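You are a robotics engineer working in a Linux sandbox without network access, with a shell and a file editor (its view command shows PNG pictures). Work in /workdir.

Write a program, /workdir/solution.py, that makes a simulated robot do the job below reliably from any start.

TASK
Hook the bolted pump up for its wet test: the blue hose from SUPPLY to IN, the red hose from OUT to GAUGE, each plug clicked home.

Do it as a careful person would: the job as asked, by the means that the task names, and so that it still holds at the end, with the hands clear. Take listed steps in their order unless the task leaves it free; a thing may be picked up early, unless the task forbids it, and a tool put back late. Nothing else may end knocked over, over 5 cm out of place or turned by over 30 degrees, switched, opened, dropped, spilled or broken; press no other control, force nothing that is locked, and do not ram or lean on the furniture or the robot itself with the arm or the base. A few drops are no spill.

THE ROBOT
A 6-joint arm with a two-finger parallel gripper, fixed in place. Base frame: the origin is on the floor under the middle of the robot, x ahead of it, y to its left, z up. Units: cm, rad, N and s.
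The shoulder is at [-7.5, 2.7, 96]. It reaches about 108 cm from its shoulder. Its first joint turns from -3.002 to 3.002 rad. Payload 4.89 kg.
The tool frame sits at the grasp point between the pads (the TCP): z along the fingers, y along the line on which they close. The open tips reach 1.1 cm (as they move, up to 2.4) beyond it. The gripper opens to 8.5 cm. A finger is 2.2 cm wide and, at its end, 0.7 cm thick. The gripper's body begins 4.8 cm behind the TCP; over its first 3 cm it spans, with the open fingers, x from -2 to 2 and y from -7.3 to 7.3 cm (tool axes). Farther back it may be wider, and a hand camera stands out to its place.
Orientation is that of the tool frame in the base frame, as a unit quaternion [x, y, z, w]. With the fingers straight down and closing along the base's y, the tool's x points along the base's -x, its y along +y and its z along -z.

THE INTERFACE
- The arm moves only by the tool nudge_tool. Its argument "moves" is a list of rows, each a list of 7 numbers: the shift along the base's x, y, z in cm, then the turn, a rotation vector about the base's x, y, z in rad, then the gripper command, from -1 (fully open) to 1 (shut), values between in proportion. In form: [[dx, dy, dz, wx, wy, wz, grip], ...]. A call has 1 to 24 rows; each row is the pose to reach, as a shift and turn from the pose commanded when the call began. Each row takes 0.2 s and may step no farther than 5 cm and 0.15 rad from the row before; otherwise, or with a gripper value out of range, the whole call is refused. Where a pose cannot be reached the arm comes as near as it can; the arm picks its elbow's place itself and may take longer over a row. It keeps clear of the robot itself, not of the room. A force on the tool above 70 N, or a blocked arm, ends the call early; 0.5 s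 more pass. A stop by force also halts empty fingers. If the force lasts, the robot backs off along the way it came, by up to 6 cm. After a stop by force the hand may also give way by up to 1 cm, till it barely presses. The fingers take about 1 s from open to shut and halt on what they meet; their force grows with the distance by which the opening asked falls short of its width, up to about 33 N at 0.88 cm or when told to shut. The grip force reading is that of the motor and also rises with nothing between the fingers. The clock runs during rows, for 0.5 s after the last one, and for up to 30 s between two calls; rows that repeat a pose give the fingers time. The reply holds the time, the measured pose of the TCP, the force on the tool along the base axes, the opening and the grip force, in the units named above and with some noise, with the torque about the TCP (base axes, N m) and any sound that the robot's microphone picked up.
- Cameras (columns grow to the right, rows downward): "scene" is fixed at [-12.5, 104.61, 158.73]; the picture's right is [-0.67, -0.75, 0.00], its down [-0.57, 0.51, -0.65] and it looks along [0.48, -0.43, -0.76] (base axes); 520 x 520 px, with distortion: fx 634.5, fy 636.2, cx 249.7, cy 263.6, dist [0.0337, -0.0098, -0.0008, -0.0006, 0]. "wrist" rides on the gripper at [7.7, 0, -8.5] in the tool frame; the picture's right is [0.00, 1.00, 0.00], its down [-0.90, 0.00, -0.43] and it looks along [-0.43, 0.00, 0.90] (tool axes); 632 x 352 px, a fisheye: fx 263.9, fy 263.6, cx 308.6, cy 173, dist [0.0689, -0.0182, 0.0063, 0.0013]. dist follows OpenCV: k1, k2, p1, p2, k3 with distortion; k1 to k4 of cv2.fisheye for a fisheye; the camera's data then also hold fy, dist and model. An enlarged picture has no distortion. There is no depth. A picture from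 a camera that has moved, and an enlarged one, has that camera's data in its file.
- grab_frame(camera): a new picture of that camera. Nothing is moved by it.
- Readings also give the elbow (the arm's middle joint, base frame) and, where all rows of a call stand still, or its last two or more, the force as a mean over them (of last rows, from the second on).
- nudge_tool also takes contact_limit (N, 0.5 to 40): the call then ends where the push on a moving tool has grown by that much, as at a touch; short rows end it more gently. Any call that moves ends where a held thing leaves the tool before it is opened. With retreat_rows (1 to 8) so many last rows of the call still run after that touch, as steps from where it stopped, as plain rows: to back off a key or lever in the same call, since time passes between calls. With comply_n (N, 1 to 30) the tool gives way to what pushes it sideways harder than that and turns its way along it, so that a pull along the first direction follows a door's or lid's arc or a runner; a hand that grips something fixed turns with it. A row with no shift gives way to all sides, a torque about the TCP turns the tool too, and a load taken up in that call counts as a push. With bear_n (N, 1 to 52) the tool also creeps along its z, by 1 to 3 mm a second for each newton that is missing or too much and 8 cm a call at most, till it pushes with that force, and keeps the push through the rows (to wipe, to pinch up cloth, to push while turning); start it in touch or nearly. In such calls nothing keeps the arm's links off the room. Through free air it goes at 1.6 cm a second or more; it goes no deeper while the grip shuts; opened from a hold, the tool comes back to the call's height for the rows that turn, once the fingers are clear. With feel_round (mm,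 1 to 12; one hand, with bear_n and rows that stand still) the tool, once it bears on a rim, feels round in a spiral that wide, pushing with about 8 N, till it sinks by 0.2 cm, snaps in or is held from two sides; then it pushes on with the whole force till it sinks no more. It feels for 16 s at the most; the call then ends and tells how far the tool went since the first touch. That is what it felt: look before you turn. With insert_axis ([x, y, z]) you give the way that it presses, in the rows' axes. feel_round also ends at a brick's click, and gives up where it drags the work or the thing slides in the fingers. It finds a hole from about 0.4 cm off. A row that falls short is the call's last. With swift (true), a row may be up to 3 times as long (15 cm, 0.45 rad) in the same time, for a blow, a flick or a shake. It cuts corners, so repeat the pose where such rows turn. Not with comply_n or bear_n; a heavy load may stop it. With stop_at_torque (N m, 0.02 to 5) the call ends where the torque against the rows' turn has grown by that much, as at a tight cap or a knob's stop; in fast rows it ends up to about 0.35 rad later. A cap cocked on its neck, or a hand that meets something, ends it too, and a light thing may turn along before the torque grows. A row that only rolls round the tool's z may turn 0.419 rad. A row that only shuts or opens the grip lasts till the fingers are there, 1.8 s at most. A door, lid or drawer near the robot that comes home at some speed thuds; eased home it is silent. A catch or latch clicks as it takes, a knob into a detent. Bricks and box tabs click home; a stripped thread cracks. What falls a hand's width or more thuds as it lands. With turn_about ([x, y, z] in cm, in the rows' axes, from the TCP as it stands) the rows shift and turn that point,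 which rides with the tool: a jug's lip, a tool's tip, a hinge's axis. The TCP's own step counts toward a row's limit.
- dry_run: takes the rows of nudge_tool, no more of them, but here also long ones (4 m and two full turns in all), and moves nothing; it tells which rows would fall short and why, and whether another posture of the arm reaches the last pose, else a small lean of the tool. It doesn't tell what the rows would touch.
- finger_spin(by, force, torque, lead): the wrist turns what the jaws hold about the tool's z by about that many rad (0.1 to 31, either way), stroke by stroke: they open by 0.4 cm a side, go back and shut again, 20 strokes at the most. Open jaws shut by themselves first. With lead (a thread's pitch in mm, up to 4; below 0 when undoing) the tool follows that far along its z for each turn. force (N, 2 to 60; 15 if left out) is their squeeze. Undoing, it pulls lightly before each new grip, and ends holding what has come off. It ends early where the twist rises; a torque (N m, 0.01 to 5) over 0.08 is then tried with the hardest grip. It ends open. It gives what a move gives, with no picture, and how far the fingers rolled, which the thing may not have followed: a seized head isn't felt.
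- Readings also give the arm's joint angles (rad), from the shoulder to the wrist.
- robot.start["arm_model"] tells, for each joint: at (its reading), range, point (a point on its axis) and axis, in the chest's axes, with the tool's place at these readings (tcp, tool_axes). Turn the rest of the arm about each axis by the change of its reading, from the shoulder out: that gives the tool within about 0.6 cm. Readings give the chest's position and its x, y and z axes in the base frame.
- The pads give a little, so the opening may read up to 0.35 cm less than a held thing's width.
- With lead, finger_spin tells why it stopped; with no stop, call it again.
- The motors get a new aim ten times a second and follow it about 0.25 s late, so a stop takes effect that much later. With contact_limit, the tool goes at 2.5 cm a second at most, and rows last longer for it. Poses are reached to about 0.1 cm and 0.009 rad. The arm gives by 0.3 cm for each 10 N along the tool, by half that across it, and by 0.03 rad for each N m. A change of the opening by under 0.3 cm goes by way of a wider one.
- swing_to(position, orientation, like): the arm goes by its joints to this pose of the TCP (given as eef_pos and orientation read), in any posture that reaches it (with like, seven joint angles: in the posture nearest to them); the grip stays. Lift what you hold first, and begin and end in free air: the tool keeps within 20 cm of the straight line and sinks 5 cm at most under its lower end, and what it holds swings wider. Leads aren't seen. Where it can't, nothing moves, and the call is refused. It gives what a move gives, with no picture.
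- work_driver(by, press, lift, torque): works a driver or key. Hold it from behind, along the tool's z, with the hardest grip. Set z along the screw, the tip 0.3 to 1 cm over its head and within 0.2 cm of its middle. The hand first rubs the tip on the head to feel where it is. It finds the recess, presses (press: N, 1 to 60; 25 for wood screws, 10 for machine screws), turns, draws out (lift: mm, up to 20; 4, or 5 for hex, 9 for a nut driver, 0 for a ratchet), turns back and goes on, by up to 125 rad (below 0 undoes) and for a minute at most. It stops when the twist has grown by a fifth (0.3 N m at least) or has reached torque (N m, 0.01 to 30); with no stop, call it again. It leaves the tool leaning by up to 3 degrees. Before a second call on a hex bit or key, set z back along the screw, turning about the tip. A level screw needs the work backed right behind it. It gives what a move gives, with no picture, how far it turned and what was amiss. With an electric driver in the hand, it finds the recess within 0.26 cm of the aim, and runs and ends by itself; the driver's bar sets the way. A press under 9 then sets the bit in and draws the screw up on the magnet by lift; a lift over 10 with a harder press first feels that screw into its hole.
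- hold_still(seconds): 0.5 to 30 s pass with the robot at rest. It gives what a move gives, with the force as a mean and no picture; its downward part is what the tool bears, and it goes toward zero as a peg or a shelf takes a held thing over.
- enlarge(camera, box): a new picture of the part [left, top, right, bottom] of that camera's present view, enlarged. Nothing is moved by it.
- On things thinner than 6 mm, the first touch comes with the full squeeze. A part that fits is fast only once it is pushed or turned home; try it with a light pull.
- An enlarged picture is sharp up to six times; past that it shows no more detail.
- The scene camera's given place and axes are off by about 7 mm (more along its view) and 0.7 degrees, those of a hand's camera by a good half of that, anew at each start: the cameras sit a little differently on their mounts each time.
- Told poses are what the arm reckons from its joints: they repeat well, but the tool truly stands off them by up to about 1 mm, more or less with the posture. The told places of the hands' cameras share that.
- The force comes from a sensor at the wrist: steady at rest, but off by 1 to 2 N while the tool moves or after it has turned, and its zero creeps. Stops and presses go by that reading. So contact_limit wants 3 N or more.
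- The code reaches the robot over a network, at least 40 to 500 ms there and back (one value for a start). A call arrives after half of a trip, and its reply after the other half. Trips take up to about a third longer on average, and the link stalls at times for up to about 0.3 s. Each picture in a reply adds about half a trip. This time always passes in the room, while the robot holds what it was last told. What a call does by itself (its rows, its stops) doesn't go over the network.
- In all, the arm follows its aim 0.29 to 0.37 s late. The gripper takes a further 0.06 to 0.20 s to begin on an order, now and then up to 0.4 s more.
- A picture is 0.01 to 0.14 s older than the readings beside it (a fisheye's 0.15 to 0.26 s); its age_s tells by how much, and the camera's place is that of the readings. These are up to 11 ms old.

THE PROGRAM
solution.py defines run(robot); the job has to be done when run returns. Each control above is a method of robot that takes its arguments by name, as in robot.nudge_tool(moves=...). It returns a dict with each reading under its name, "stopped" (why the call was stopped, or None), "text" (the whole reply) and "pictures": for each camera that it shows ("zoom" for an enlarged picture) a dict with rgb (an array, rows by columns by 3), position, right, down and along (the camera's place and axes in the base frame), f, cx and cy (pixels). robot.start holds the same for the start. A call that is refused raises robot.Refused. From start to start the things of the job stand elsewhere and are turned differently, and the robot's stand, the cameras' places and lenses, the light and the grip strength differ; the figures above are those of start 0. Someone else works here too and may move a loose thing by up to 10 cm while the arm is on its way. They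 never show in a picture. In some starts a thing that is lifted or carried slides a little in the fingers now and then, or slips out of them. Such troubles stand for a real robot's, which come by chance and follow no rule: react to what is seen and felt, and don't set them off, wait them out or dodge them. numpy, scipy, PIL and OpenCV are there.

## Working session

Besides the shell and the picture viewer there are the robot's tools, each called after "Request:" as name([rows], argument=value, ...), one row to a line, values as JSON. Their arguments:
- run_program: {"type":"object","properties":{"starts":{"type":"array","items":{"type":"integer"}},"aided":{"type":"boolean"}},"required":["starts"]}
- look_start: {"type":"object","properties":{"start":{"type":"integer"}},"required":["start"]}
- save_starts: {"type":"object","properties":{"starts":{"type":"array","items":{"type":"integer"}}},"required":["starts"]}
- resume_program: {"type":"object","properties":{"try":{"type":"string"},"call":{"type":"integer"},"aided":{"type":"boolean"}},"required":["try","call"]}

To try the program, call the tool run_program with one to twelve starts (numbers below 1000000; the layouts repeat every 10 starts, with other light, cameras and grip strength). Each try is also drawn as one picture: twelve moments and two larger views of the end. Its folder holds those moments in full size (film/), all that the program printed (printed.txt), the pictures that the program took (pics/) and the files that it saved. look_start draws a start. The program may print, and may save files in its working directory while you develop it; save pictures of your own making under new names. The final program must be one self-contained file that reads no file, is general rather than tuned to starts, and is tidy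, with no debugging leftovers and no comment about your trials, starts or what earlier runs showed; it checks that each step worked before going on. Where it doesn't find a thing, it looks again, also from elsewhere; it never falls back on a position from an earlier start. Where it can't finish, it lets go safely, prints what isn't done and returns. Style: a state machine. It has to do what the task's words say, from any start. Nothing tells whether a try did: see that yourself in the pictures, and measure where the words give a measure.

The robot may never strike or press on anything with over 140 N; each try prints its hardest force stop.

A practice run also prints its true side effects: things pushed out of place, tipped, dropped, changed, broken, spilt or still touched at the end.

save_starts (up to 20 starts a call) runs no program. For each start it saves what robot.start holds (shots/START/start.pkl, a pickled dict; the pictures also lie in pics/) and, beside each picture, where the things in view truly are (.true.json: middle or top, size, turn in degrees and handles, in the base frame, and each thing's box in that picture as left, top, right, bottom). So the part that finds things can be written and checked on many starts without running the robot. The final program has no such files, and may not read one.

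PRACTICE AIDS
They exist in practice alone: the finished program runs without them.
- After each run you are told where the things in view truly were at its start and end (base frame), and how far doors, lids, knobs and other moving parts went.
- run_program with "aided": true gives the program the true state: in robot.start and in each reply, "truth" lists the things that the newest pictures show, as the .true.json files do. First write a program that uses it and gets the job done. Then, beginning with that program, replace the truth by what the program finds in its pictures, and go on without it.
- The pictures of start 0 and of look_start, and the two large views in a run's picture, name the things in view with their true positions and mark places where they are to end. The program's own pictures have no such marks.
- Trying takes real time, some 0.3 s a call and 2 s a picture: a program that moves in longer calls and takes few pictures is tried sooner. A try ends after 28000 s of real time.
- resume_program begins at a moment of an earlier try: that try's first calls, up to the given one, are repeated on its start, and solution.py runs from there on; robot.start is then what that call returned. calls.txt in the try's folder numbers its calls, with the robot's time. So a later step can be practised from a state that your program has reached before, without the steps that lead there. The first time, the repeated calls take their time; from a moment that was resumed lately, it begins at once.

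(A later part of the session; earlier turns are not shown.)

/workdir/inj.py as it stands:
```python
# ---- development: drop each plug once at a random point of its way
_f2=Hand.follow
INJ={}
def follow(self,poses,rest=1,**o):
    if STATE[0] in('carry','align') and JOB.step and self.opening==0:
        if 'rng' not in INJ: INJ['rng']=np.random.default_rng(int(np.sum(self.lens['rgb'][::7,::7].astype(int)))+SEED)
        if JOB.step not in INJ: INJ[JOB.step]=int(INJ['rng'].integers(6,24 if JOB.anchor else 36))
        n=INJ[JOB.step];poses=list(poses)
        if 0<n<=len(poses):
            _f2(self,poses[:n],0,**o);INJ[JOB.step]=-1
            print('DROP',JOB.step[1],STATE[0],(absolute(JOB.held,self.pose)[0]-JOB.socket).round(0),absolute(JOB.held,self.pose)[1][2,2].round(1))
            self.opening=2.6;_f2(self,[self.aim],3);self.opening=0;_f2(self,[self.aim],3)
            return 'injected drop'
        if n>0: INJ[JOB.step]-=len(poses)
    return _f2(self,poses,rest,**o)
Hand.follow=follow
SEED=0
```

```bash
cd /workdir && cat src/g_plan.py src/e_world.py
```

```text
# ---------------------------------------------------------------- planning grips

def relative(pose, to):
    return (pose[0] - to[0]) @ to[1], to[1].T @ pose[1]


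def absolute(pose, within):
    return within[0] + within[1] @ pose[0], within[1] @ pose[1]


def shifted(pose, by):
    return pose[0] + by, pose[1]


def backed_off(pose, by):
    return shifted(pose, -by * pose[1][:, 2])


def grip_pose(plug, lean, inward, bite):
    """The tool's pose that grips the hexagon.

    The fingers come in along inward (square to the plug) and toward the nose, at the angle lean to the plug's
    axis.  They reach past the axis by bite and stay behind the face that will sit on the socket.  The camera is
    on the nose's side, or with a negative lean on the hose's.
    """
    axis, tip = plug[1][:, 2], finger_reach(2 * HEX_RADIUS)
    sine, cosine = abs(np.sin(lean)), np.cos(lean)
    along = FINGER_HALF_WIDTH * sine + tip * cosine + 0.3 - HEX_HALF
    deep = FINGER_HALF_WIDTH * abs(cosine) + tip * sine - bite
    return plug[0] - along * axis - deep * inward, frame(axis * cosine + inward * sine, np.sign(lean) * axis)


def over_socket(held, socket, azimuth, height):
    """The tool's pose, facing azimuth, that holds the plug upright and this far above its seat in the socket."""
    axes = frame(-UP, heading(azimuth)) @ frame(held[1][:, 2], UP).T
    return socket + (HEX_HALF + height) * UP - axes @ held[0], axes


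def seat_of(socket):
    return socket + HEX_HALF * UP, frame(-UP, heading(0))


def hose_balls(first, second):
    """Balls round the curve that a hose roughly takes between two plugs; wider where that is less sure."""
    t = np.linspace(0, 1, 17)[:, None]
    step = HOSE_LENGTH / (len(t) - 1)
    start, end = ([plug[0], plug[0] - step * plug[1][:, 2]] for plug in (first, second))
    arch = (1 - t) * start[1] + t * end[1] + 12 * np.sin(np.pi * t) * UP

    def curve(x):
        return np.vstack([start, x.reshape(-1, 3), end[::-1]])

    def strain(x):
        points = curve(x)
        stretch, bend = length(np.diff(points, axis=0)) - step, np.diff(points, 2, axis=0)
        return np.concatenate([6 * stretch, bend.ravel(), 0.02 * (points[:, 2] - first[0][2] + 20)])

    points = curve(least_squares(strain, arch[2:-2].ravel(), max_nfev=60).x)
    return np.column_stack([points, 0.8 + 1.2 * np.sin(np.pi * t) ** 2])


def with_other_end(hand, colour, other):
    """The hoses to keep clear of while gripping a plug: also the other plug of a loose hose, if it is known."""
    if other is None or colour in hand.hoses:
        return hand.hoses
    parts = ((2.2, NOSE_RADIUS), (0.6, HEX_RADIUS), (-0.6, HEX_RADIUS), (-1.8, FERRULE_RADIUS), (-3.0, HOSE_RADIUS))
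    return {**hand.hoses, colour: np.array([[*other[0] + z * other[1][:, 2], radius] for z, radius in parts])}


def standing_plug(bench, socket, azimuth):
    """Where the loose end comes to stand when the hose arches from a socket toward azimuth."""
    way = heading(azimuth)
    return np.append(socket[:2] + 7.2 * way[:2], bench.top + NOSE_END), frame(-UP - 0.28 * way, way)


def arch_azimuth(tool_azimuth, side):
    """The way that a hose arches from an upright plug in the fingers, if it bends to this side (1 is left)."""
    return tool_azimuth + side * 1.2


def seatings(hand, held, socket, hoses):
    """(azimuth, room) for each side from which the hand can seat a plug that it holds like this."""
    options = []
    for azimuth in azimuth_of(hand.bench.back) + np.radians(np.arange(-40, 91, 5)):
        seated = over_socket(held, socket, azimuth, 0.0)
        others = (shifted(seated, -UP), shifted(seated, 2 * HOVER * UP), backed_off(seated, STAND_OFF))
        if all(hand.model.joints(pose) is not None for pose in others):
            room = hand.clearance(hand.model.joints(seated), GRIP_OPENING, pad_allowance=3.0, hoses=hoses)
            if room > 0.8:
                options.append((azimuth, room))
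    return options


def grips(hand, plug, lean, bites=(1.1, 0.85, 0.6), hoses=None):
    """(pose, room) for each side from which the fingers can get round a plug or a strand of hose at this lean."""
    options = []
    for inward in circle(36) @ frame(plug[1][:, 2], heading(0.0, 1.56)).T:
        for bite in bites:
            pose = grip_pose(plug, lean, inward, bite)
            q = hand.model.joints(pose) if pose[1][2, 2] < -0.15 else None
            if all(hand.clearance(q, opening, hoses=hoses) > 0.05 for opening in (GRIP_OPENING, 2 * HEX_RADIUS)):
                corners = [backed_off(pose, STAND_OFF), pose, shifted(pose, 4 * UP)]
                room = min(hand.clearance(hand.model.joints(c), GRIP_OPENING, 3.0, hoses) for c in corners[:2])
                if room > 0.6 and hand.can_follow(corners):
                    options.append((pose, room))
                break
    return options


def tethered_way(bench, grip, held, socket, azimuth):
    """Corners of the way for a plug whose hose is fast at its other end: up first, then across."""
    hover = over_socket(held, socket, azimuth, HOVER)
    centre, axes = absolute(held, grip)
    upright = swing(axes[:, 2], -UP) @ grip[1]
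    raised = np.append(centre[:2] - 1.5 * bench.back[:2], max(socket[2] + HEX_HALF + HOVER + 0.5, centre[2] + 3))
    return [shifted(grip, 3 * UP), (raised - upright @ held[0], upright), hover]


def free_way(hand, grip, held, socket, azimuth):
    """Corners of the way for a plug of a loose hose: up till the hose hangs, and upright over the open bench."""
    back, left, hover = hand.bench.back, hand.bench.left, over_socket(held, socket, azimuth, HOVER)
    in_front = [shifted(hover, HOVER * UP - ahead * back + aside * left)
                for ahead in (12, 9, 6) for aside in (0, 3, 6, 9, 12)]
    upright = next((pose for pose in in_front if hand.can_follow([pose, hover], 0.0)), hover)
    to_go = absolute(held, upright)[0] - absolute(held, grip)[0]
    rise = (to_go[2] - 2) * UP + min(to_go @ back, 0) * back
    lifted, raised = shifted(grip, 3 * UP), [shifted(grip, rise + share * (to_go - rise)) for share in (0, 0.5, 1)]
    return [lifted, *[pose for pose in raised if hand.can_follow([lifted, pose], 1.0)][:1], upright, hover]


Plan = namedtuple("Plan", "cost plug grip azimuth side lay_at", defaults=(None, None, None))
GOOD_COST, RELAYING_COST = 1.3, 0.7


def plan_plugging(hand, colour, plug, other, socket, tethered, leans=range(30, 76, 5)):
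    """The best grip on a plug with the side from which to seat it; other is the hose's other plug, if known.

    A first plug is seated so that the loose end comes to stand in the open, a second so that the hose twists least.
    """
    bench, plans = hand.bench, []
    hoses_then = dict(hand.hoses)
    if tethered:
        hoses_then[colour] = hose_balls(other, seat_of(socket))[:-2]
    for lean in np.radians(leans):
        options = grips(hand, plug, lean, hoses=with_other_end(hand, colour, other))
        ways_in = seatings(hand, relative(plug, options[0][0]), socket, hoses_then) if options else []
        for (grip, grip_room), (azimuth, seat_room) in itertools.product(options, ways_in):
            cost = abs(lean - 0.9) + max(2.2 - grip_room, 0) ** 2 + max(2.2 - seat_room, 0) ** 2
            side = 1 if other is None else np.sign((other[0] - plug[0]) @ grip[1][:, 1])
            if tethered:
                facing = azimuth_of(swing(plug[1][:, 2], -UP) @ grip[1][:, 2])
                hose_swing = azimuth_of(socket - other[0]) - azimuth_of(plug[0] - other[0])
                cost += 0.4 * abs(wrap(azimuth - facing - hose_swing))
            else:
                cost += 1.5 * wrap(arch_azimuth(azimuth, side) - azimuth_of(bench.left - bench.back)) ** 2
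                cost += 3 * abs(grip[1][2, 1])
                cost += 6 * max(lean - 0.96, 0)     # the hose's weight may tip the plug to a greater lean
            plans.append(Plan(cost, plug, grip, azimuth, side))
    for plan in sorted(plans, key=lambda plan: plan.cost):
        way = tethered_way(bench, plan.grip, relative(plug, plan.grip), socket, plan.azimuth)
        if not tethered or hand.can_follow(way):
            return plan
    return None


def plan_pressing(hand, plug):
    """The best grip on a plug that already stands in its socket."""
    return cheapest(Plan(abs(lean - 0.9) + max(2.2 - room, 0) ** 2, plug, grip, azimuth_of(grip[1][:, 2]), 1)
                    for lean in np.radians([40, 50, 60]) for grip, room in grips(hand, plug, lean))


def hose_ends(plugs):
    """Each plug with the hose's other plug, or with None if that was not found."""
    return [(plug, next((other for other in plugs if other is not plug), None)) for plug in plugs]


def cheapest(plans):
    return min(filter(None, plans), key=lambda plan: plan.cost, default=None)


def relayings(hand, colour, plug, other, socket):
    """Plans to draw a loose hose along the bench by this plug, each at the cost of plugging it in from there."""
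    bench = hand.bench
    options = []
    for lean in np.radians([90, 80, 100, 70, 110, 60, 120, 45, -90, -100, -80, -70]):
        poses = [grip for grip, _ in grips(hand, plug, lean, hoses=with_other_end(hand, colour, other))]
        options += sorted(poses, key=lambda grip: abs(grip[1][2, 1]))[:1]
    level = swing(plug[1][:, 2], unit(plug[1][:, 2] * [1, 1, 0])) @ plug[1]
    off_middle = np.clip((plug[0] - (other or plug)[0]) @ bench.back / 2, -4, 4)
    aside = (plug[0] - bench.middle) @ bench.left
    square = wrap(2 * (azimuth_of(bench.left) - azimuth_of(level[:, 2]))) / 2
    for yaw, pull in itertools.product((square + 0.4, square, 0, square - 0.4), (8, 14, 20, 26, 34, 44)):
        left = aside - np.clip(aside + 12, -pull, pull)
        place = bench.middle + (off_middle - 14) * bench.back + left * bench.left + HEX_RADIUS * UP
        laid = place, turn(yaw * UP) @ level
        for grip in options if length(place - plug[0]) > 4 else []:
            end = absolute(relative(grip, plug), laid)
            if hand.can_follow([grip, shifted(grip, 2 * UP), shifted(end, 2 * UP), end], 0.0):
                ends = hose_ends([absolute(relative(each, plug), laid) for each in (plug, other) if each])
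                then = cheapest(plan_plugging(hand, colour, *pair, socket, False, [50]) for pair in ends)
                if then:
                    yield Plan(then.cost + RELAYING_COST, plug, grip, lay_at=end)
                break


def plan_first_plug(hand, colour, plugs, socket):
    """Choose the end of a loose hose to plug in first, or to lay down better where the arm can't get at it well."""
    best = None
    for yaw in (0, 0.2, -0.2):          # shutting fingers turn a lying plug by this much
        for plug, other in hose_ends(plugs):
            turned = plug[0], turn(yaw * UP) @ plug[1]
            best = cheapest([best, plan_plugging(hand, colour, turned, other, socket, False)])
        if best and best.cost < GOOD_COST:
            return best
    # The end that is not held swings outward, so the front end is the one to hold: nothing then goes over the edge.
    for plug, other in sorted(hose_ends(plugs), key=lambda end: end[0][0] @ hand.bench.back):
        for plan in relayings(hand, colour, plug, other, socket):
            best = cheapest([best, plan])
            if best.cost < GOOD_COST:
                return best
    return best


def laying_out_way(hand, grip, strand, ends, socket):
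    """Corners of the way that lifts a loose hose by a strand till it hangs, and lays it out on the open bench.

    The plugs touch down first, and the hose then follows toward the side of its socket.
    """
    bench, held = hand.bench, relative(strand, grip)
    feet = strand[0] if ends is None else ends
    hang = np.clip(HOSE_LENGTH - length(feet - strand[0]), 22, 30)
    among_fixed_things = (feet - bench.middle) @ bench.back > -4
    over_feet = np.append(feet[:2], bench.top + hang + SOCKET_HEIGHT * among_fixed_things) - strand[0]
    outward = np.sign((socket - bench.middle) @ bench.left) * bench.left
    yaw = azimuth_of(-outward) - azimuth_of(feet - strand[0] + grip[1][:, 1])
    for more_yaw, aside in itertools.product((0, 0.3, -0.3), (-8, -2, -14)):
        axes = turn((yaw + more_yaw) * UP) @ grip[1]
        foot = bench.middle - 11.5 * bench.back + aside * bench.left + HOSE_RADIUS * UP
        arc = [(foot + hang * np.cos(a) * UP + (hang + 2) * np.sin(a) * outward - axes @ held[0], axes)
               for a in np.radians([0, 30, 60, 85, 90])]
        for lift, share in itertools.product((12, 3), (0, 0.5, 1)):
            rise = [shifted(grip, lift * UP), shifted(grip, over_feet + share * (foot - feet) * [1, 1, 0])]
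            if hand.can_follow([grip] + rise, 0.0) and hand.can_follow(arc[:-1], 0.0):
                return rise + arc
    return None


def parking_way(hand, grip, strand, end, anchor):
    """Corners of the way that lifts the loose end of a hose by a strand and stands it in front of the seated end."""
    bench = hand.bench
    if end is None or length((end - strand[0])[:2]) > 8:
        end = np.append(strand[0][:2], bench.top + NOSE_END)
    goal = np.append((anchor[0] - 6 * bench.back + 2 * bench.left)[:2], bench.top + NOSE_END - 0.5)
    about_anchor = wrap(azimuth_of(goal - anchor[0]) - azimuth_of(end - anchor[0]))
    lift = max(anchor[0][2] + 1 - end[2], 2) * UP
    for share in (0.5, 0.25, 0):
        swung = turn(share * about_anchor * UP)
        parked = goal + swung @ (grip[0] - end), swung @ grip[1]
        way = [shifted(grip, lift), shifted(parked, lift + (end - goal)[2] * UP), shifted(parked, 2 * UP)]
        if hand.can_follow([grip] + way, 0.0):
            return way + [parked]
    return None


def plan_fetching(hand, colour, points, anchor, socket, passed_over):
    """A grip on the hose itself and the way that brings its loose ends into the open; None if there is none.

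    A loose hose is best taken by its middle, one that is fast at an end by its lowest part.  Some of the best
    strands may be passed over, so that a new try differs from the last.
    """
    loose = points if anchor is None else points[length((points - anchor[0])[:, :2]) > 2.5]
    ends = thick_part(loose[loose[:, 2] < hand.bench.top + 15])

    def rank(strand):
        return strand[0][2] if anchor or ends is None else abs(HOSE_LENGTH / 2 - length(strand[0] - ends))

    ranked = sorted(strands(loose), key=rank)
    for strand in ranked[passed_over:] + ranked[:passed_over]:
        rest = points[length(points - strand[0]) > 2.5][::3]
        hoses = {**hand.hoses, colour: np.column_stack([rest, np.zeros(len(rest))])}
        options = [(abs(np.cos(lean)) + 2 * abs(grip[1][2, 1]) + max(2.2 - room, 0) ** 2, grip)
                   for lean in np.radians([90, 65, 115, 40, 140, -90, -65, -115])
                   for grip, room in grips(hand, strand, lean, (0.9, 0.6, 0.3), hoses)]
        for _, grip in sorted(options, key=lambda option: option[0])[:12]:
            way = (parking_way(hand, grip, strand, ends, anchor) if anchor
                   else laying_out_way(hand, grip, strand, ends, socket))
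            if way:
                return hoses, grip, way
    return None


# ---------------------------------------------------------------- the bench and the arm as models

# Boxes (from, to) of each unit about the middle of its two sockets: backward, to the left, up from the bench.
MANIFOLD_BOXES = [((-2.8, -9.7, 0), (19.5, 9.7, 0.6)), ((-1.6, -7.4, 0), (1.6, 7.4, 8.8))]
TANK_BOXES = MANIFOLD_BOXES + [((4.8, -7.2, 0), (19.5, 7.2, 17.5)), ((10.0, -2.3, 0), (14.8, 2.3, 19.2))]
STAND_BOXES = MANIFOLD_BOXES + [((0.0, -4.5, 0), (14.0, 4.5, 5.0)), ((8.0, -4.5, 0), (9.5, -3.1, 17.0)),
                                ((6.5, -7.5, 15.0), (10.5, -0.1, 22.5))]
PUMP_BOXES = [((-6.2, -11.0, 0), (19.0, 11.0, 0.6)), ((-2.0, -4.5, 0), (17.0, 4.5, 10.0)),
              ((-1.4, -8.3, 3.5), (1.4, 8.3, 9.0))]


class Bench:
    """The sockets, and the fixed things round them as boxes."""

    def __init__(self, sockets):
        self.sockets = sockets
        self.top = np.mean([sockets[name][2] for _, name in STEPS]) - SOCKET_HEIGHT
        self.left = unit((sockets["GAUGE"] - sockets["SUPPLY"]) * [1, 1, 0])
        self.back = np.cross(self.left, UP)
        self.middle = np.append((sockets["IN"] + sockets["OUT"])[:2] / 2, self.top)
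        boxes = []
        for k, unit_boxes in enumerate((TANK_BOXES, PUMP_BOXES, STAND_BOXES)):
            a, b = (sockets[name] for name in SOCKET_NAMES[2 * k:2 * k + 2])
            axes = frame(UP, np.cross(b - a, UP))
            origin = np.append((a + b)[:2] / 2, self.top)
            for low, high in np.array(unit_boxes):
                boxes.append((origin + axes @ (low + high) / 2, axes, (high - low) / 2))
            boxes += [(p - 1.5 * UP, axes, np.array([1.0, 1.0, 1.5])) for p in (a, b)]
        centres, axes, self.halves = map(np.array, zip(*boxes))
        self.axes = np.hstack(axes)
        self.centres = np.einsum("ni,nij->nj", centres, axes)

    def distance(self, points):
        """From each point to the nearest fixed surface; below zero inside."""
        beyond = np.abs((points @ self.axes).reshape(-1, *self.centres.shape) - self.centres) - self.halves
        to_boxes = length(np.maximum(beyond, 0)) + np.minimum(beyond.max(-1), 0)
        return np.minimum(to_boxes.min(-1), points[:, 2] - self.top)

    def is_open(self, points):
        """Whether a hose could be at these points: outside the fixed things and in front of the chart."""
        return (self.distance(points) > 0.15) & ((points - self.middle) @ self.back < 20)

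    def hides(self, point, eye, skip=2.0):
        sight = point + unit(eye - point) * np.arange(skip, length(eye - point), 0.7)[:, None]
        return bool(np.any(self.distance(sight) < 0))


def finger_reach(opening):
    """How far the fingertips stand beyond the TCP."""
    return 2.4 - 1.3 * (max(opening - 1.0, 0.0) / 7.5) ** 2.2


def hand_balls(opening):
    """Rows of x, y, z (tool axes) and radius that cover the hand and its camera."""
    tip, gap = finger_reach(opening), opening / 2
    balls = [(0, 0, z, 4.0) for z in (-10, -13, -16, -19, -22, -26)]
    balls += [(0, y, -6.8, 2.1) for y in (-2, 0, 2)]
    balls += [(-3.8, y, -9.2, 2.0) for y in (-1, 1)]
    balls += [(8.2, 0, -9.6, 2.1), (5.5, 0, -11.3, 1.5)]
    for side in (-1, 1):
        for x in (-1, 1):
            balls += [(x * (FINGER_HALF_WIDTH - 0.1), side * (gap + y), tip - 0.1, 0.1) for y in (0.1, 0.6)]
            balls += [(x * 0.55, side * (gap + 0.6), tip - z, 0.6) for z in (1.2, 2.4, 3.6)]
        balls += [(0, side * (gap + 1.6), tip - 5.0, 1.5), (0, side * (4.0 + 0.35 * gap), -5.5, 1.7),
                  (0, side * 4.5, -8.0, 1.7)]
    return np.array(balls, float)


class ArmModel:
    """Kinematics of the six joints, in the elbow-up posture."""

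    def __init__(self, start):
        model = start["arm_model"]
        points, axes = np.array(model["point"]), np.array(model["axis"])
        self.base = np.array(start["chest position"]) + points[0]
        self.upper, self.fore = (length(np.cross(points[b] - points[a], axes[1])) for a, b in ((1, 3), (3, 4)))
        self.fore_offset, self.offset = (points[[4, 5]] - points[0]) @ axes[1]
        self.link = abs((points[6] - points[5]) @ axes[5])
        self.hand = (np.array(model["tcp"]) - points[5]) @ axes[6]
        self.range = np.delete(np.array(model["range"]), 2, axis=0) + [0.08, -0.08]
        self.range[2] = 0.3, 2.74                   # neither stretched out nor folded up
        self.range[4] = 0.3, np.pi - 0.3            # nor with the wrist's axes in line

    def joints(self, pose):
        """The joint angles of a pose; None if it is out of reach."""
        position, axes = pose
        wrist = position - self.hand * axes[:, 2] - self.base
        if length(wrist[:2]) < self.offset + 12:
            return None
        pan = azimuth_of(wrist) - np.arcsin(self.offset / length(wrist[:2]))
        out, side = heading(pan), heading(pan + np.pi / 2)
        link = unit(np.cross(axes[:, 2], side))
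        far, high = (wrist - self.link * link) @ out, (wrist - self.link * link)[2]
        bend = (far ** 2 + high ** 2 - self.upper ** 2 - self.fore ** 2) / (2 * self.upper * self.fore)
        if abs(bend) > 1:
            return None
        elbow = np.arccos(bend)
        lift = np.arctan2(far, high) - np.arctan2(self.fore * np.sin(elbow), self.upper + self.fore * bend)
        roll = np.arctan2(link @ axes[:, 1], -link @ axes[:, 0])
        q = np.array([pan, lift, elbow, lift + elbow + np.arctan2(link[2], link @ out),
                      angle(axes[:, 2], side), roll])
        clear_of_body = lift > -0.23 - 0.2 * max(1.2 - pan, 0)
        return q if clear_of_body and np.all((q > self.range[:, 0]) & (q < self.range[:, 1])) else None

    def chain(self, q):
        """Elbow, the three corners of the wrist, and the tool's axes."""
        out, side = heading(q[0]), heading(q[0] + np.pi / 2)
        elbow = self.base + self.fore_offset * side + self.upper * (np.sin(q[1]) * out + np.cos(q[1]) * UP)
        first = elbow + self.fore * (np.sin(q[1] + q[2]) * out + np.cos(q[1] + q[2]) * UP)
        second = first + (self.offset - self.fore_offset) * side
        link = heading(q[0], q[1] + q[2] - q[3])
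        z = np.cos(q[4]) * side + np.sin(q[4]) * np.cross(side, link)
        x = -np.cos(q[5]) * link - np.sin(q[5]) * np.cross(z, link)
        return elbow, first, second, second + self.link * link, frame(z, x)

    def pose(self, q):
        *_, wrist, axes = self.chain(q)
        return wrist + self.hand * axes[:, 2], axes

    def arm_balls(self, q):
        """Rows of x, y, z and radius that cover the forearm and the wrist."""
        elbow, first, second, wrist, _ = self.chain(q)
        centres = np.vstack([np.linspace(elbow, first, 10),
                             np.linspace(first - 1.5 * unit(second - first), second, 5),
                             np.linspace(second - 2.5 * unit(wrist - second), wrist, 5)])
        return np.column_stack([centres, np.full(len(centres), 4.5)])
```

```bash
cd /workdir && sed -i '/self.detours\[self.step\] += 1/d' src/h_job.py && cat src/*.py dev.py inj.py > solution.py && echo "MOST_ROUNDS=8" >> solution.py && python -m pyflakes solution.py 2>&1 | head; python - <<'E'
import re,ast
s=open('solution.py').read()
t=ast.parse(s)
for c in [n for n in t.body if isinstance(n,ast.ClassDef)]:
    st={n.attr for n in ast.walk(c) if isinstance(n,ast.Attribute) and isinstance(n.ctx,ast.Store)}|{f.name for f in c.body if isinstance(f,ast.FunctionDef)}
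    ld={n.attr for n in ast.walk(c) if isinstance(n,ast.Attribute) and isinstance(n.value,ast.Name) and n.value.id=='self'}
    print(c.name, ld-st)
E
cat src/b_view.py src/d_plugs.py
```

```text
python3.13: No module named pyflakes
View set()
Patch set()
Bench set()
ArmModel set()
Setback set()
Hand set()
State set()
Job set()
# ---------------------------------------------------------------- pictures

class View:
    """An enlarged (distortion-free) picture with the pose of its camera."""

    def __init__(self, picture, mount_error=np.zeros(6)):
        self.rgb = np.asarray(picture["rgb"], np.float32)
        self.f = picture["f"]
        self.centre = np.array([picture["cx"], picture["cy"]])
        self.told_position = np.array(picture["position"], float)
        self.told_axes = frame(picture["along"], picture["right"])
        self.correct(mount_error)

    def correct(self, mount_error):
        """Allow for the shift and turn (camera axes) by which the camera sits off its told place."""
        self.position = self.told_position + self.told_axes @ mount_error[:3]
        self.axes = self.told_axes @ turn(mount_error[3:])

    def depth(self, points):
        return (points - self.position) @ self.axes[:, 2]

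    def project(self, points):
        local = (points - self.position) @ self.axes
        return self.centre + self.f * local[..., :2] / np.maximum(local[..., 2:], 1e-3)

    def rays(self, pixels):
        flat = (np.asarray(pixels, float) - self.centre) / self.f
        return unit(flat @ self.axes[:, :2].T + self.axes[:, 2])

    def on_level(self, pixels, z):
        rays = self.rays(pixels)
        return self.position + rays * (z - self.position[2]) / np.minimum(rays[..., 2:], -1e-3)

    def contains(self, pixels, margin=0.0):
        size = np.array(self.rgb.shape[1::-1]) - 1
        return np.all((pixels >= margin) & (pixels <= size - margin), axis=-1)


def sample(image, pixels):
    """Values of an image at an array of (column, row) places; zero outside it."""
    grid = np.clip(pixels, -1e4, 1e4).astype(np.float32).reshape(pixels.shape[0], -1, 2)
    values = cv2.remap(image, grid, None, cv2.INTER_LINEAR, borderMode=cv2.BORDER_CONSTANT)
    return values.reshape(pixels.shape[:-1] + image.shape[2:])


def blur(image, sigma):
    return cv2.GaussianBlur(image, (0, 0), sigma)


def peaks(score, threshold, size):
    """(column, row) of the local maxima of a score image, best first."""
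    top = (score > threshold) & (score == ndimage.maximum_filter(score, size))
    spots = cv2.connectedComponentsWithStats(top.astype(np.uint8))[3][1:]
    return sorted(spots, key=lambda s: -score[int(round(s[1])), int(round(s[0]))])


def meeting_point(origins, rays):
    """The point nearest to all rays, and by how much each ray misses it."""
    across = np.eye(3) - rays[:, :, None] * rays[:, None, :]
    point = np.linalg.lstsq(across.sum(0), np.einsum("nij,nj->i", across, origins), rcond=None)[0]
    return point, length(np.cross(point - origins, rays))


# ---------------------------------------------------------------- finding the plugs
# A plug's pose has its origin in the middle of the hexagon, z toward the nose and x toward a corner.

# Rounds of fitting a plug to edges: how far to look for each edge, and whether only for the coloured outline.
OUTLINE_STAGES = ((0.4, True), (0.2, True))
EDGE_STAGES = ((0.12, False), (0.06, False), (0.04, False))

# The stretch of a plug that shows no true edges: a socket hides the nose, and the pads shade the hexagon's sides.
IN_THE_OPEN, IN_A_SOCKET, IN_THE_FINGERS = (0, 0), (HEX_HALF - 0.1, np.inf), (0.1 - HEX_HALF, HEX_HALF - 0.1)


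def tint(rgb, colour):
    """How purely each pixel has a hose's colour: 0 for grey, wood and brass, 1 for the hose."""
    red, green, blue = np.moveaxis(rgb, -1, 0)
    if colour == "blue":
        share = (blue - np.maximum(red, green)) / (blue + 12) / 0.42
    else:
        share = (red - green - 1.2 * np.abs(green - blue)) / (red + 12) / 0.52
    return np.clip(2 * share - 0.6, 0, 1)


def plug_spots(views, tints, bench):
    """Places that look as thick as a plug's hexagon, in its colour, from two sides or more."""
    thickness = [cv2.distanceTransform((t > 0.5).astype(np.uint8), cv2.DIST_L2, 5) for t in tints]
    spots = []
    for view, own in zip(views, thickness):
        for pixel in peaks(blur(own, 1.5), 3.0, 9)[:60]:
            ray = view.rays(pixel)
            distance = 0.87 * view.f / max(sample(own, pixel[None])[0], 1) / (ray @ view.axes[:, 2])
            points = view.position + ray * np.arange(0.7 * distance, 1.4 * distance, 0.2)[:, None]
            radii = np.array([sample(t, v.project(points)) * v.depth(points) / v.f for v, t in zip(views, thickness)])
            thick = (radii > 0.6) & (radii < 1.35)
            possible = bench.is_open(points) & (points[:, 2] < bench.top + 15)
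            score = np.where(possible & (thick.sum(0) >= 2), np.minimum(radii, 0.9).sum(0), 0)
            if score.max() > 0:
                spots.append((score.max(), points[score >= score.max() - 0.02].mean(0)))
    distinct = []
    for _, point in sorted(spots, key=lambda s: -s[0]):
        if all(length(point - other) > 1.5 for other in distinct):
            distinct.append(point)
    return distinct[:8]


class Patch:
    """The hose's colour in one picture, sampled on a small plane across the line of sight."""

    def __init__(self, view, tinted, centre):
        self.centre, self.eye = centre, view.position
        self.axes = frame(centre - view.position, view.axes[:, 0])
        grid = np.stack(np.meshgrid(*[np.arange(-4.2, 4.21, 0.2)] * 2), axis=-1).reshape(-1, 2)
        pixels = view.project(centre + grid @ self.axes[:, :2].T)
        keep = (length(grid) < 4.2) & view.contains(pixels)
        self.grid = grid[keep]
        self.seen = sample(blur(tinted, 0.07 * view.f / length(centre - self.eye)), pixels)[keep]
        self.weight = np.where(length(self.grid) < 2.4, 1.0, 0.5)

    def drawn(self, centre, axis):
        """The colour that a plug and the first piece of its hose would show here."""
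        offset, axis = (centre - self.centre) @ self.axes, axis @ self.axes
        flat = self.grid * (1 + offset[2] / length(self.centre - self.eye)) - offset[:2]
        way = unit(axis[:2] + 1e-9)
        along, across = flat @ way, flat @ [-way[1], way[0]]
        parts = [(-7.0, FERRULE_END, HOSE_RADIUS, 1), (FERRULE_END, -HEX_HALF, FERRULE_RADIUS, 0),
                 (-HEX_HALF, HEX_HALF, 0.95 * HEX_RADIUS, 1), (HEX_HALF, NOSE_END, NOSE_RADIUS, 0)]
        image = np.zeros(len(flat))
        for start, end, radius, coloured in parts if axis[2] < 0 else parts[::-1]:
            bulge = abs(axis[2]) * np.sqrt(np.maximum(radius ** 2 - across ** 2, 0))
            ends = np.minimum(along - start * length(axis[:2]), end * length(axis[:2]) - along) + bulge
            cover = np.clip(0.5 + np.minimum(ends, radius - np.abs(across)) / 0.3, 0, 1)
            image += cover * (coloured - image)
        return image

    def misfit(self, centre, axis):
        return self.weight * (self.drawn(centre, axis) - self.seen)

    def overlap(self, centre, axis):
        drawn = self.drawn(centre, axis)
        return self.weight @ np.minimum(drawn, self.seen) / max(self.weight @ np.maximum(drawn, self.seen), 20)


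def rough_plug(views, tints, spot):
    """The plug pose near the spot that best explains the colour in the pictures, and how well (0 to 1)."""
    patches = [Patch(view, tinted, spot) for view, tinted in zip(views, tints)]
    patches = [patch for patch in patches if patch.seen[length(patch.grid) < 0.8].sum() > 25]
    if len(patches) < 2:
        return None, 0.0

    def misfit(x):
        return np.concatenate([patch.misfit(x[:3], unit(x[3:])) for patch in patches] + [[length(x[3:]) - 1]])

    directions = [heading(2.39996 * k, np.arcsin((2 * k + 1) / 150 - 1)) for k in range(150)]
    guesses = [np.concatenate([spot + along * way, way]) for way in directions for along in (-0.8, 0, 0.8)]
    guesses.sort(key=lambda x: np.sum(misfit(x) ** 2))
    best = guesses[0]
    starts = [best, best * [1, 1, 1, -1, -1, -1], next(x for x in guesses if abs(x[3:] @ best[3:]) < 0.85)]
    x = min((least_squares(misfit, start, max_nfev=25) for start in starts), key=lambda fit: fit.cost).x
    centre, axis = x[:3], unit(x[3:])
    return (centre, frame(axis, np.roll(axis, 1) * [1, -1, 2])), sorted(p.overlap(centre, axis) for p in patches)[-2]


def find_plugs(views, colour, bench):
    """Rough poses of the plugs of this colour that two pictures or more show, best first."""
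    tints = [tint(blur(view.rgb, 0.8), colour) for view in views]
    fits = [rough_plug(views, tints, spot) for spot in plug_spots(views, tints, bench)]
    plugs = []
    for plug, overlap in sorted(fits, key=lambda f: -f[1]):
        if overlap > 0.6 and all(length(plug[0] - other[0]) > 1.5 for other in plugs):
            plugs.append((np.maximum(plug[0], [-np.inf, -np.inf, bench.top + HEX_FLAT]), plug[1]))
    return plugs


def hose_points(views, colour, bench, around):
    """The points of a grid round this place that have the hose's colour in nearly all pictures, three at least."""
    across, heights = np.arange(-26, 26, 0.4), np.arange(HOSE_RADIUS, 28, 0.4)
    grid = np.stack(np.meshgrid(around[0] + across, around[1] + across, bench.top + heights), axis=-1)
    votes = np.zeros(grid.shape[:-1])
    for view in views:
        votes += sample(tint(blur(view.rgb, 0.8), colour), view.project(grid)) > 0.5
    points = grid[votes >= max(3, len(views) - 1)]
    return points[bench.is_open(points)]


def strands(points):
    """Poses, with z along the hose, of short stretches where the hose runs alone."""
    found = []
    for point in points:
        near = points[length(points - point) < 2.0]
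        if len(near) > 15 and all(length(near.mean(0) - other[0]) > 1.5 for other in found):
            spread, axes = np.linalg.eigh(np.cov(near.T))
            if spread[2] > 1.0 ** 2 and spread[1] < 0.45 ** 2:
                found.append((near.mean(0), frame(axes[:, 2], axes[:, 0])))
    return found


def thick_part(points):
    """The middle of those points where the hose is as thick as a plug; None if it is thin all over."""
    thick = [point for point in points if np.sum(length(points - point) < 1.25) > 62]
    return np.median(thick, axis=0) if thick else None


def inside_plug(points, shrink=0.015):
    radius, z = length(points[..., :2]) + shrink, points[..., 2]
    flats = np.max(points @ circle(12)[1::2].T, axis=-1) + shrink
    return ((flats < HEX_FLAT) & (np.abs(z) < HEX_HALF - shrink)
            | (radius < NOSE_RADIUS) & (z > 0) & (z < NOSE_END - shrink)
            | (radius < FERRULE_RADIUS) & (z < 0) & (z > FERRULE_END + shrink)
            | (radius < HOSE_RADIUS) & (z < 0))


def plug_edges(eye, hidden=IN_THE_OPEN):
    """Points on the edges of a plug that show from the eye (plug axes).

    Returns the points, the edges' directions there, and which of them lie on the hexagon's outline.
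    """
    corners, faces = HEX_RADIUS * circle(6), circle(12)[1::2]
    shown = faces @ eye > HEX_FLAT
    edges = []
    for k in range(6):
        if shown[k] or shown[k - 1]:
            edges += [(corners[k] + z * UP, UP, shown[k] != shown[k - 1]) for z in np.linspace(-1.1, 1.1, 12)]
        for end in (-1, 1):
            end_shown = end * eye[2] > HEX_HALF
            if shown[k] or end_shown:
                side = corners[(k + 1) % 6] - corners[k]
                edges += [(0.95 * (corners[k] + t * side) + end * HEX_HALF * UP, side, shown[k] != end_shown)
                          for t in np.linspace(0.2, 0.8, 5)]
    for radius, end in ((NOSE_RADIUS, NOSE_END), (FERRULE_RADIUS, FERRULE_END)):
        way = np.sign(end)
        for side in (-1, 1):
            flank = radius * heading(azimuth_of(eye) + side * np.arccos(min(radius / length(eye[:2]), 1)))
            edges += [(flank + z * UP, UP, False) for z in np.linspace(way * (HEX_HALF + 0.15), end - way * 0.2, 8)]
    arcs = ((FERRULE_RADIUS - 0.02, FERRULE_END, 0), (NOSE_RADIUS, NOSE_END - NOSE_CHAMFER, 0),
            (NOSE_RADIUS - NOSE_CHAMFER, NOSE_END, np.pi * (eye[2] > NOSE_END)))
    for radius, z, side in arcs:
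        for round_by in np.linspace(-0.8, 0.8, 7) + azimuth_of(eye) + side:
            edges.append((radius * heading(round_by) + z * UP, heading(round_by + np.pi / 2), False))
    points, ways, outline = map(np.array, zip(*edges))
    sights = points[:, None] + unit(eye - points)[:, None] * np.arange(0.15, 4, 0.1)[:, None]
    clear = ~inside_plug(sights).any(1) & ((points[:, 2] <= hidden[0]) | (points[:, 2] >= hidden[1]))
    return points[clear], ways[clear], outline[clear]


def match_edges(view, image, colour, plug, reach, outline_only, hidden):
    """Pair points of the plug's edges with the picture's edges within reach.

    Returns the points (plug axes), the pixels, the edges' normals, and the share of the outline that was found.
    """
    points, ways, outline = plug_edges((view.position - plug[0]) @ plug[1], hidden)
    pixels = view.project(plug[0] + points @ plug[1].T)
    tangents = unit(view.project(plug[0] + (points + 0.05 * ways) @ plug[1].T) - pixels)
    normals = tangents[:, ::-1] * [1, -1]
    normals *= np.where(np.sum(normals * (pixels - view.project(plug[0])), axis=1) < 0, -1, 1)[:, None]
    per_cm = view.f / max(view.depth(plug[0]), 3.0)
    offsets = np.arange(-np.ceil(reach * per_cm) - 1, np.ceil(reach * per_cm) + 1.1, 0.25)
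    places = pixels[:, None] + normals[:, None] * offsets[:, None]
    slope = length(sample(image, places + normals[:, None]) - sample(image, places - normals[:, None]))
    aside = normals[:, None] * max(3.5, 0.04 * per_cm)
    leaves_colour = tint(sample(image, places - aside), colour) - tint(sample(image, places + aside), colour) > 0.35
    slope *= (leaves_colour | ~outline[:, None]) & view.contains(places, 5)
    best = slope.argmax(1)
    found = (slope.max(1) > 2.5) & (best > 0) & (best < len(offsets) - 1) & (outline | (not outline_only))
    share = np.sum(found & outline) / max(outline.sum(), 1)
    return points[found], places[np.arange(len(best)), best][found], normals[found] / per_cm, share


def refine_plug(views, colour, starts, stages, belief=None, hidden=IN_THE_OPEN):
    """Draw each starting pose onto the pictures' edges and keep the best.

    Returns it with the share of its outline found in each picture.  belief(pose) gives further errors to keep small.
    """
    images = [blur(view.rgb, 1.0) for view in views]

    def match(plug, reach, outline_only):
        return [match_edges(view, image, colour, plug, reach, outline_only, hidden)
                for view, image in zip(views, images)]

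    def improve(plug, reach, outline_only):
        matches = match(plug, reach, outline_only)

        def moved(x):
            return plug[0] + x[:3], turn(x[3:]) @ plug[1]

        def misfit(x):
            centre, axes = moved(x)
            errors = [np.sum((view.project(centre + points @ axes.T) - pixels) * normals, axis=1)
                      for view, (points, pixels, normals, _) in zip(views, matches)]
            scaled = np.concatenate(errors) / (reach / 5)
            robust = np.sign(scaled) * np.sqrt(np.log1p(scaled ** 2))
            roll = x[3:] @ plug[1][:, 2] / (0.02 if outline_only else 0.5)
            return np.concatenate([robust, x / 0.5, [roll], belief((centre, axes)) if belief else []])

        fit = least_squares(misfit, np.zeros(6), max_nfev=12)
        count = sum(len(points) for points, *_ in matches)
        return moved(fit.x), np.sum(np.exp(-fit.fun[:count] ** 2)) - 0.5 * np.sum(fit.fun[count:] ** 2)

    results = []
    for plug in starts:
        for stage in stages:
            plug, merit = improve(plug, *stage)
        results.append((merit, plug))
    plug = max(results, key=lambda result: result[0])[1]
    return plug, [share for *_, share in match(plug, 0.15, True)]


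def fit_plug(views, colour, guess, **options):
    """A plug's exact pose from a rough one, however it is rolled, with the shares of its outline found."""
    starts = [(guess[0], guess[1] @ turn(roll * UP)) for roll in np.arange(6) * np.pi / 18]
    return refine_plug(views, colour, starts, OUTLINE_STAGES + EDGE_STAGES, **options)


def colour_steps(view, tinted, centres, axes):
    """For a plug at each of these places, how clearly the colour changes at the ends of hexagon and ferrule."""
    points, _, outline = plug_edges((view.position - centres.mean(0)) @ axes, IN_THE_FINGERS)

    def step(group, coloured_side):
        offsets = coloured_side * np.array([0.05, -0.05, 0.3, -0.3])
        places = centres[:, None, None] + (points[group][:, None] + np.outer(offsets, UP)) @ axes.T
        return sample(tinted, view.project(places)).mean(1) @ [2, -2, 1, -1] if group.any() else 0

    z = points[:, 2]
    front = np.maximum(step(outline & (z > 0), -1), step(~outline & (z == HEX_HALF), -1))   # its face may be too dark
    return front + step(outline & (z < 0), 1) + step(z == FERRULE_END, -1)


def fit_held_plug(view, colour, tool, expected, width, in_doubt=False):
    """The pose of a plug between the pads, however far it has slid or tipped, and the share of its outline found.

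    One picture tells distance and tilt only roughly, so the expected pose counts too while the picture agrees with it.
    """
    across_pads = tool[1][:, 1]
    centre = expected[0] - across_pads * ((expected[0] - tool[0]) @ across_pads)
    sight = frame(across_pads, centre - view.position)
    square = frame(np.cross(across_pads, np.cross(expected[1][:, 2], across_pads)), across_pads)
    off_corners = np.arccos(np.clip((width + PAD_GIVE) / (2 * HEX_RADIUS), np.sqrt(0.75), 1))
    unmoved = [(centre, square @ turn(roll * UP)) for roll in (-off_corners, off_corners)]

    def fit(starts, firmness):
        def belief(plug):
            slid, tipped = plug[0] - centre, plug[1][:, 2] - square[:, 2]
            return [slid @ across_pads / 0.05, tipped @ across_pads / 0.005,
                    firmness * slid @ sight[:, 0], *1.5 * firmness * tipped]
        plug, shares = refine_plug([view], colour, starts, EDGE_STAGES[:1] + EDGE_STAGES, belief, IN_THE_FINGERS)
        return plug, shares[0]

    tinted = tint(blur(view.rgb, 1.5), colour)
    shifts = itertools.product(np.arange(-1.6, 1.7, 0.2), np.arange(-2.0, 2.01, 0.05), (-0.1, 0, 0.1))
    centres = centre + np.array(list(shifts)) @ sight.T
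    guesses = []
    for tip, (_, rolled) in itertools.product(np.arange(-0.8, 0.81, 0.08), unmoved):
        axes = turn(tip * across_pads) @ rolled
        scores = colour_steps(view, tinted, centres, axes)
        guesses.append((scores.max(), (centres[scores.argmax()], axes)))
    guesses.sort(key=lambda guess: -guess[0])
    plug, share = fit(unmoved, 40)
    agrees = colour_steps(view, tinted, plug[0][None], plug[1])[0] > 0.6 * guesses[0][0]
    tipped = angle(guesses[0][1][1][:, 2], square[:, 2]) > 0.28
    if agrees and length(plug[0] - centre) < 0.25 and not tipped and not in_doubt:
        return plug, share
    return fit([plug for _, plug in guesses[:4]], 3)
```

Request:
run_program(starts=[10,11,12,13,14], aided=true)

```text
start 10: the program ran to its end; ended at 441 s after 197 calls; force stops 0; side effects: none; picture: runs/034_start10/film.png
truly, at the start (base frame, cm): blue test hose middle [26.5, 46.8, 74.5]; blue hose plug middle [23.0, 57.8, 74.8], turned 7.0 degrees; blue hose plug middle [31.0, 57.5, 74.8], turned 8.0 degrees; red test hose middle [25.3, 88.4, 74.5]; red hose plug middle [23.4, 77.0, 74.8], turned 21.0 degrees; red hose plug middle [31.3, 78.5, 74.8], turned 21.0 degrees; piston middle [37.0, 12.4, 74.8], turned -90.0 degrees; piston middle [37.0, 7.7, 74.8], turned -90.0 degrees; valve plate middle [48.7, 5.0, 74.7], turned -90.0 degrees; wobble plate middle [28.0, 6.0, 74.6], turned -90.0 degrees; drive housing middle [38.7, -7.0, 75.2], turned -90.0 degrees; diaphragm middle [49.7, -7.0, 74.5], turned -90.0 degrees
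truly, at the end (base frame, cm): blue test hose middle [40.4, 39.4, 90.3]; blue hose plug middle [41.0, 47.3, 85.9], turned -129.0 degrees; blue hose plug middle [37.3, 40.2, 76.4], turned -165.0 degrees; red test hose middle [25.3, 88.4, 74.5]; red hose plug middle [23.4, 77.0, 74.8], turned 21.0 degrees; red hose plug middle [31.3, 78.5, 74.8], turned 21.0 degrees; valve plate middle [48.7, 5.0, 74.7], turned -90.0 degrees
DROP SUPPLY carry [-13.   2.   7.] -0.9
    follow None thud F [ 3.31 -5.62  2.31] w 2.56 h 5.35
CARRY: a move was stopped: injected drop
CARRY: a move was stopped: stopped in row 7: the held thing left the tool; the commanded pose i
GRIP: no clear way leads there
GRIP: no clear way leads there
GRIP: no clear way leads there
[305.1] fetch ('blue', 'IN')
FETCH: the fingers hold no hose: they are 1.57 cm apart
DROP IN carry [ -4. -25.  -2.] -1.0
CARRY: a move was stopped: injected drop
GRIP: no clear way leads there
GRIP: no clear way leads there
blue plug in IN: NOT DONE
red plug in OUT: NOT DONE
red plug in GAUGE: NOT DONE

start 11: the program ran to its end; ended at 549 s after 250 calls; force stops 1, the hardest at 194 N; side effects: wt blue hose is still touched; wt blue b does not stay where it was left; picture: runs/034_start11/film.png
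truly, at the start (base frame, cm): blue test hose middle [34.0, 33.1, 74.5]; blue hose plug middle [27.3, 40.8, 74.8], turned 48.0 degrees; blue hose plug middle [33.8, 45.5, 74.8], turned 50.0 degrees; red test hose middle [22.1, 74.0, 74.5]; red hose plug middle [22.8, 62.5, 74.8], turned 34.0 degrees; red hose plug middle [30.1, 65.7, 74.8], turned 34.0 degrees; piston middle [37.0, 2.4, 74.8], turned -90.0 degrees; piston middle [37.0, -2.3, 74.8], turned -90.0 degrees
truly, at the end (base frame, cm): blue test hose middle [37.9, 40.1, 92.1]; blue hose plug middle [41.0, 37.3, 85.9], turned 60.0 degrees; blue hose plug middle [37.5, 39.4, 77.9], turned 61.0 degrees; red test hose middle [22.1, 74.0, 74.5]; red hose plug middle [22.8, 62.5, 74.8], turned 34.0 degrees; red hose plug middle [30.1, 65.7, 74.8], turned 34.0 degrees; piston middle [37.0, 2.4, 74.8], turned -90.0 degrees; hook-up chart middle [74.7, 57.4, 87.3], turned -92.0 degrees; piston middle [37.0, -2.3, 74.8], turned -90.0 degrees; wobble plate middle [28.0, -4.0, 74.6], turned -90.0 degrees
DROP SUPPLY carry [-14.   3.   1.] -0.0
CARRY: a move was stopped: injected drop
[167.9] fetch ('blue', 'IN')
[225.1] fetch ('blue', 'IN')
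[291.1] fetch ('blue', 'IN')
FETCH: no clear way leads there
FIND: a move was stopped: the arm fell short
[336.3] fetch ('blue', 'IN')
[399.1] fetch ('blue', 'IN')
[452.9] fetch ('blue', 'IN')
[507.3] fetch ('blue', 'IN')
blue plug in IN: NOT DONE
red plug in OUT: NOT DONE
red plug in GAUGE: NOT DONE

start 12: the program ran to its end; ended at 532 s after 237 calls; force stops 0; side effects: none; picture: runs/034_start12/film.png
truly, at the start (base frame, cm): blue test hose middle [37.9, 38.7, 74.5]; blue hose plug middle [30.7, 47.5, 74.8], turned 37.0 degrees; blue hose plug middle [38.1, 50.5, 74.8], turned 38.0 degrees; red test hose middle [36.6, 89.4, 74.5]; red hose plug middle [28.8, 80.8, 74.8], turned -12.0 degrees; red hose plug middle [36.3, 77.8, 74.8], turned -12.0 degrees
truly, at the end (base frame, cm): blue test hose middle [46.7, 50.4, 96.3]; blue hose plug middle [46.0, 42.3, 85.9], turned 59.0 degrees; blue hose plug middle [46.0, 59.1, 86.0], turned -15.0 degrees; red test hose middle [46.0, 81.5, 96.3]; red hose plug middle [46.0, 89.7, 85.9], turned -175.0 degrees; red hose plug middle [46.0, 72.9, 85.9], turned -139.0 degrees
DROP SUPPLY carry [-14.   3.   6.] -0.4
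    follow None thud F [-0.94  1.06  0.16] w 2.64 h 4.29
CARRY: a move was stopped: injected drop
[255.0] relay ('red', 'OUT')
DROP OUT carry [-10.  -2.  -2.] 0.0
    follow None thud F [-0.46  0.4  -0.57] w 2.64 h -2.85
CARRY: a move was stopped: injected drop
DROP GAUGE carry [-3. -5.  5.] -1.0
CARRY: a move was stopped: injected drop

start 13: the program ran to its end; ended at 1259 s after 493 calls; force stops 0; side effects: none; picture: runs/034_start13/film.png
truly, at the start (base frame, cm): blue test hose middle [31.6, 48.9, 74.5]; blue hose plug middle [23.0, 56.7, 74.8], turned 37.0 degrees; blue hose plug middle [30.1, 60.4, 74.8], turned 38.0 degrees; red test hose middle [29.5, 80.7, 74.5]; red hose plug middle [22.3, 71.6, 74.8], turned -8.0 degrees; red hose plug middle [29.9, 69.1, 74.8], turned -8.0 degrees
truly, at the end (base frame, cm): blue test hose middle [41.4, 50.7, 96.3]; blue hose plug middle [41.0, 59.1, 85.9], turned 145.0 degrees; blue hose plug middle [41.0, 42.3, 85.9], turned -123.0 degrees; red test hose middle [41.5, 81.4, 96.3]; red hose plug middle [41.0, 89.7, 85.9], turned -178.0 degrees; red hose plug middle [41.0, 72.9, 85.9], turned -144.0 degrees
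DROP SUPPLY carry [-13.   2.   7.] -0.9
    follow None thud F [-0.03  3.31 -1.94] w 2.65 h 5.33
CARRY: a move was stopped: injected drop
[160.2] fetch ('blue', 'SUPPLY')
FETCH: the fingers can't get at the blue hose
[219.0] fetch ('blue', 'SUPPLY')
GRIP: the fingers met something on their way in
[377.1] fetch ('blue', 'SUPPLY')
DROP IN carry [-1. -2.  4.] -1.0
CARRY: a move was stopped: injected drop
DROP OUT carry [-12.  -0.   7.] -1.0
    follow None thud F [ 1.42  0.33 -0.15] w 2.55 h 5.65
CARRY: a move was stopped: injected drop
[698.1] fetch ('red', 'OUT')
    follow row 9: the held thing left the tool; the c thud F [-0.8 -0.3 -0.3] w 0.0 h 4.00
CARRY: a move was stopped: stopped in row 9: the held thing left the tool; the commanded pose i
[834.4] relay ('red', 'OUT')
[867.6] fetch ('red', 'OUT')
[963.1] relay ('red', 'OUT')
CARRY: a move was stopped: stopped in row 1: the held thing left the tool; the commanded pose i
DROP GAUGE carry [-2. -4.  4.] -1.0
CARRY: a move was stopped: injected drop

start 14: the program ran to its end; ended at 805 s after 359 calls; force stops 0; side effects: none; picture: runs/034_start14/film.png
truly, at the start (base frame, cm): blue test hose middle [31.1, 32.8, 74.5]; blue hose plug middle [26.9, 43.6, 74.8], turned 11.0 degrees; blue hose plug middle [34.9, 43.8, 74.8], turned 12.0 degrees; red test hose middle [28.7, 77.5, 74.5]; red hose plug middle [23.6, 67.1, 74.8], turned 4.0 degrees; red hose plug middle [31.5, 66.2, 74.8], turned 4.0 degrees; hook-up chart middle [73.9, 66.2, 87.3], turned -92.0 degrees
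truly, at the end (base frame, cm): blue test hose middle [41.3, 45.6, 96.3]; blue hose plug middle [41.0, 37.3, 85.9], turned -14.0 degrees; blue hose plug middle [41.0, 54.1, 85.9], turned -39.0 degrees; red test hose middle [41.2, 76.1, 95.8]; red hose plug middle [41.0, 67.9, 86.0], turned 139.0 degrees; red hose plug middle [41.0, 84.7, 85.9], turned 146.0 degrees
DROP SUPPLY carry [-12.   6.   7.] -1.0
    follow None thud F [-3.06 -7.78  6.01] w 2.65 h 5.79
CARRY: a move was stopped: injected drop
[195.1] fetch ('blue', 'IN')
DROP IN carry [-1. -7.  5.] -1.0
CARRY: a move was stopped: injected drop
[296.8] fetch ('blue', 'IN')
CARRY: the fingers hold no plug: they are 0.00 cm apart
[400.8] fetch ('blue', 'IN')
DROP OUT carry [-3. -0.  5.] -1.0
CARRY: a move was stopped: injected drop
[580.8] relay ('red', 'OUT')
DROP GAUGE carry [-3. -9.  4.] -1.0
CARRY: a move was stopped: injected drop
```

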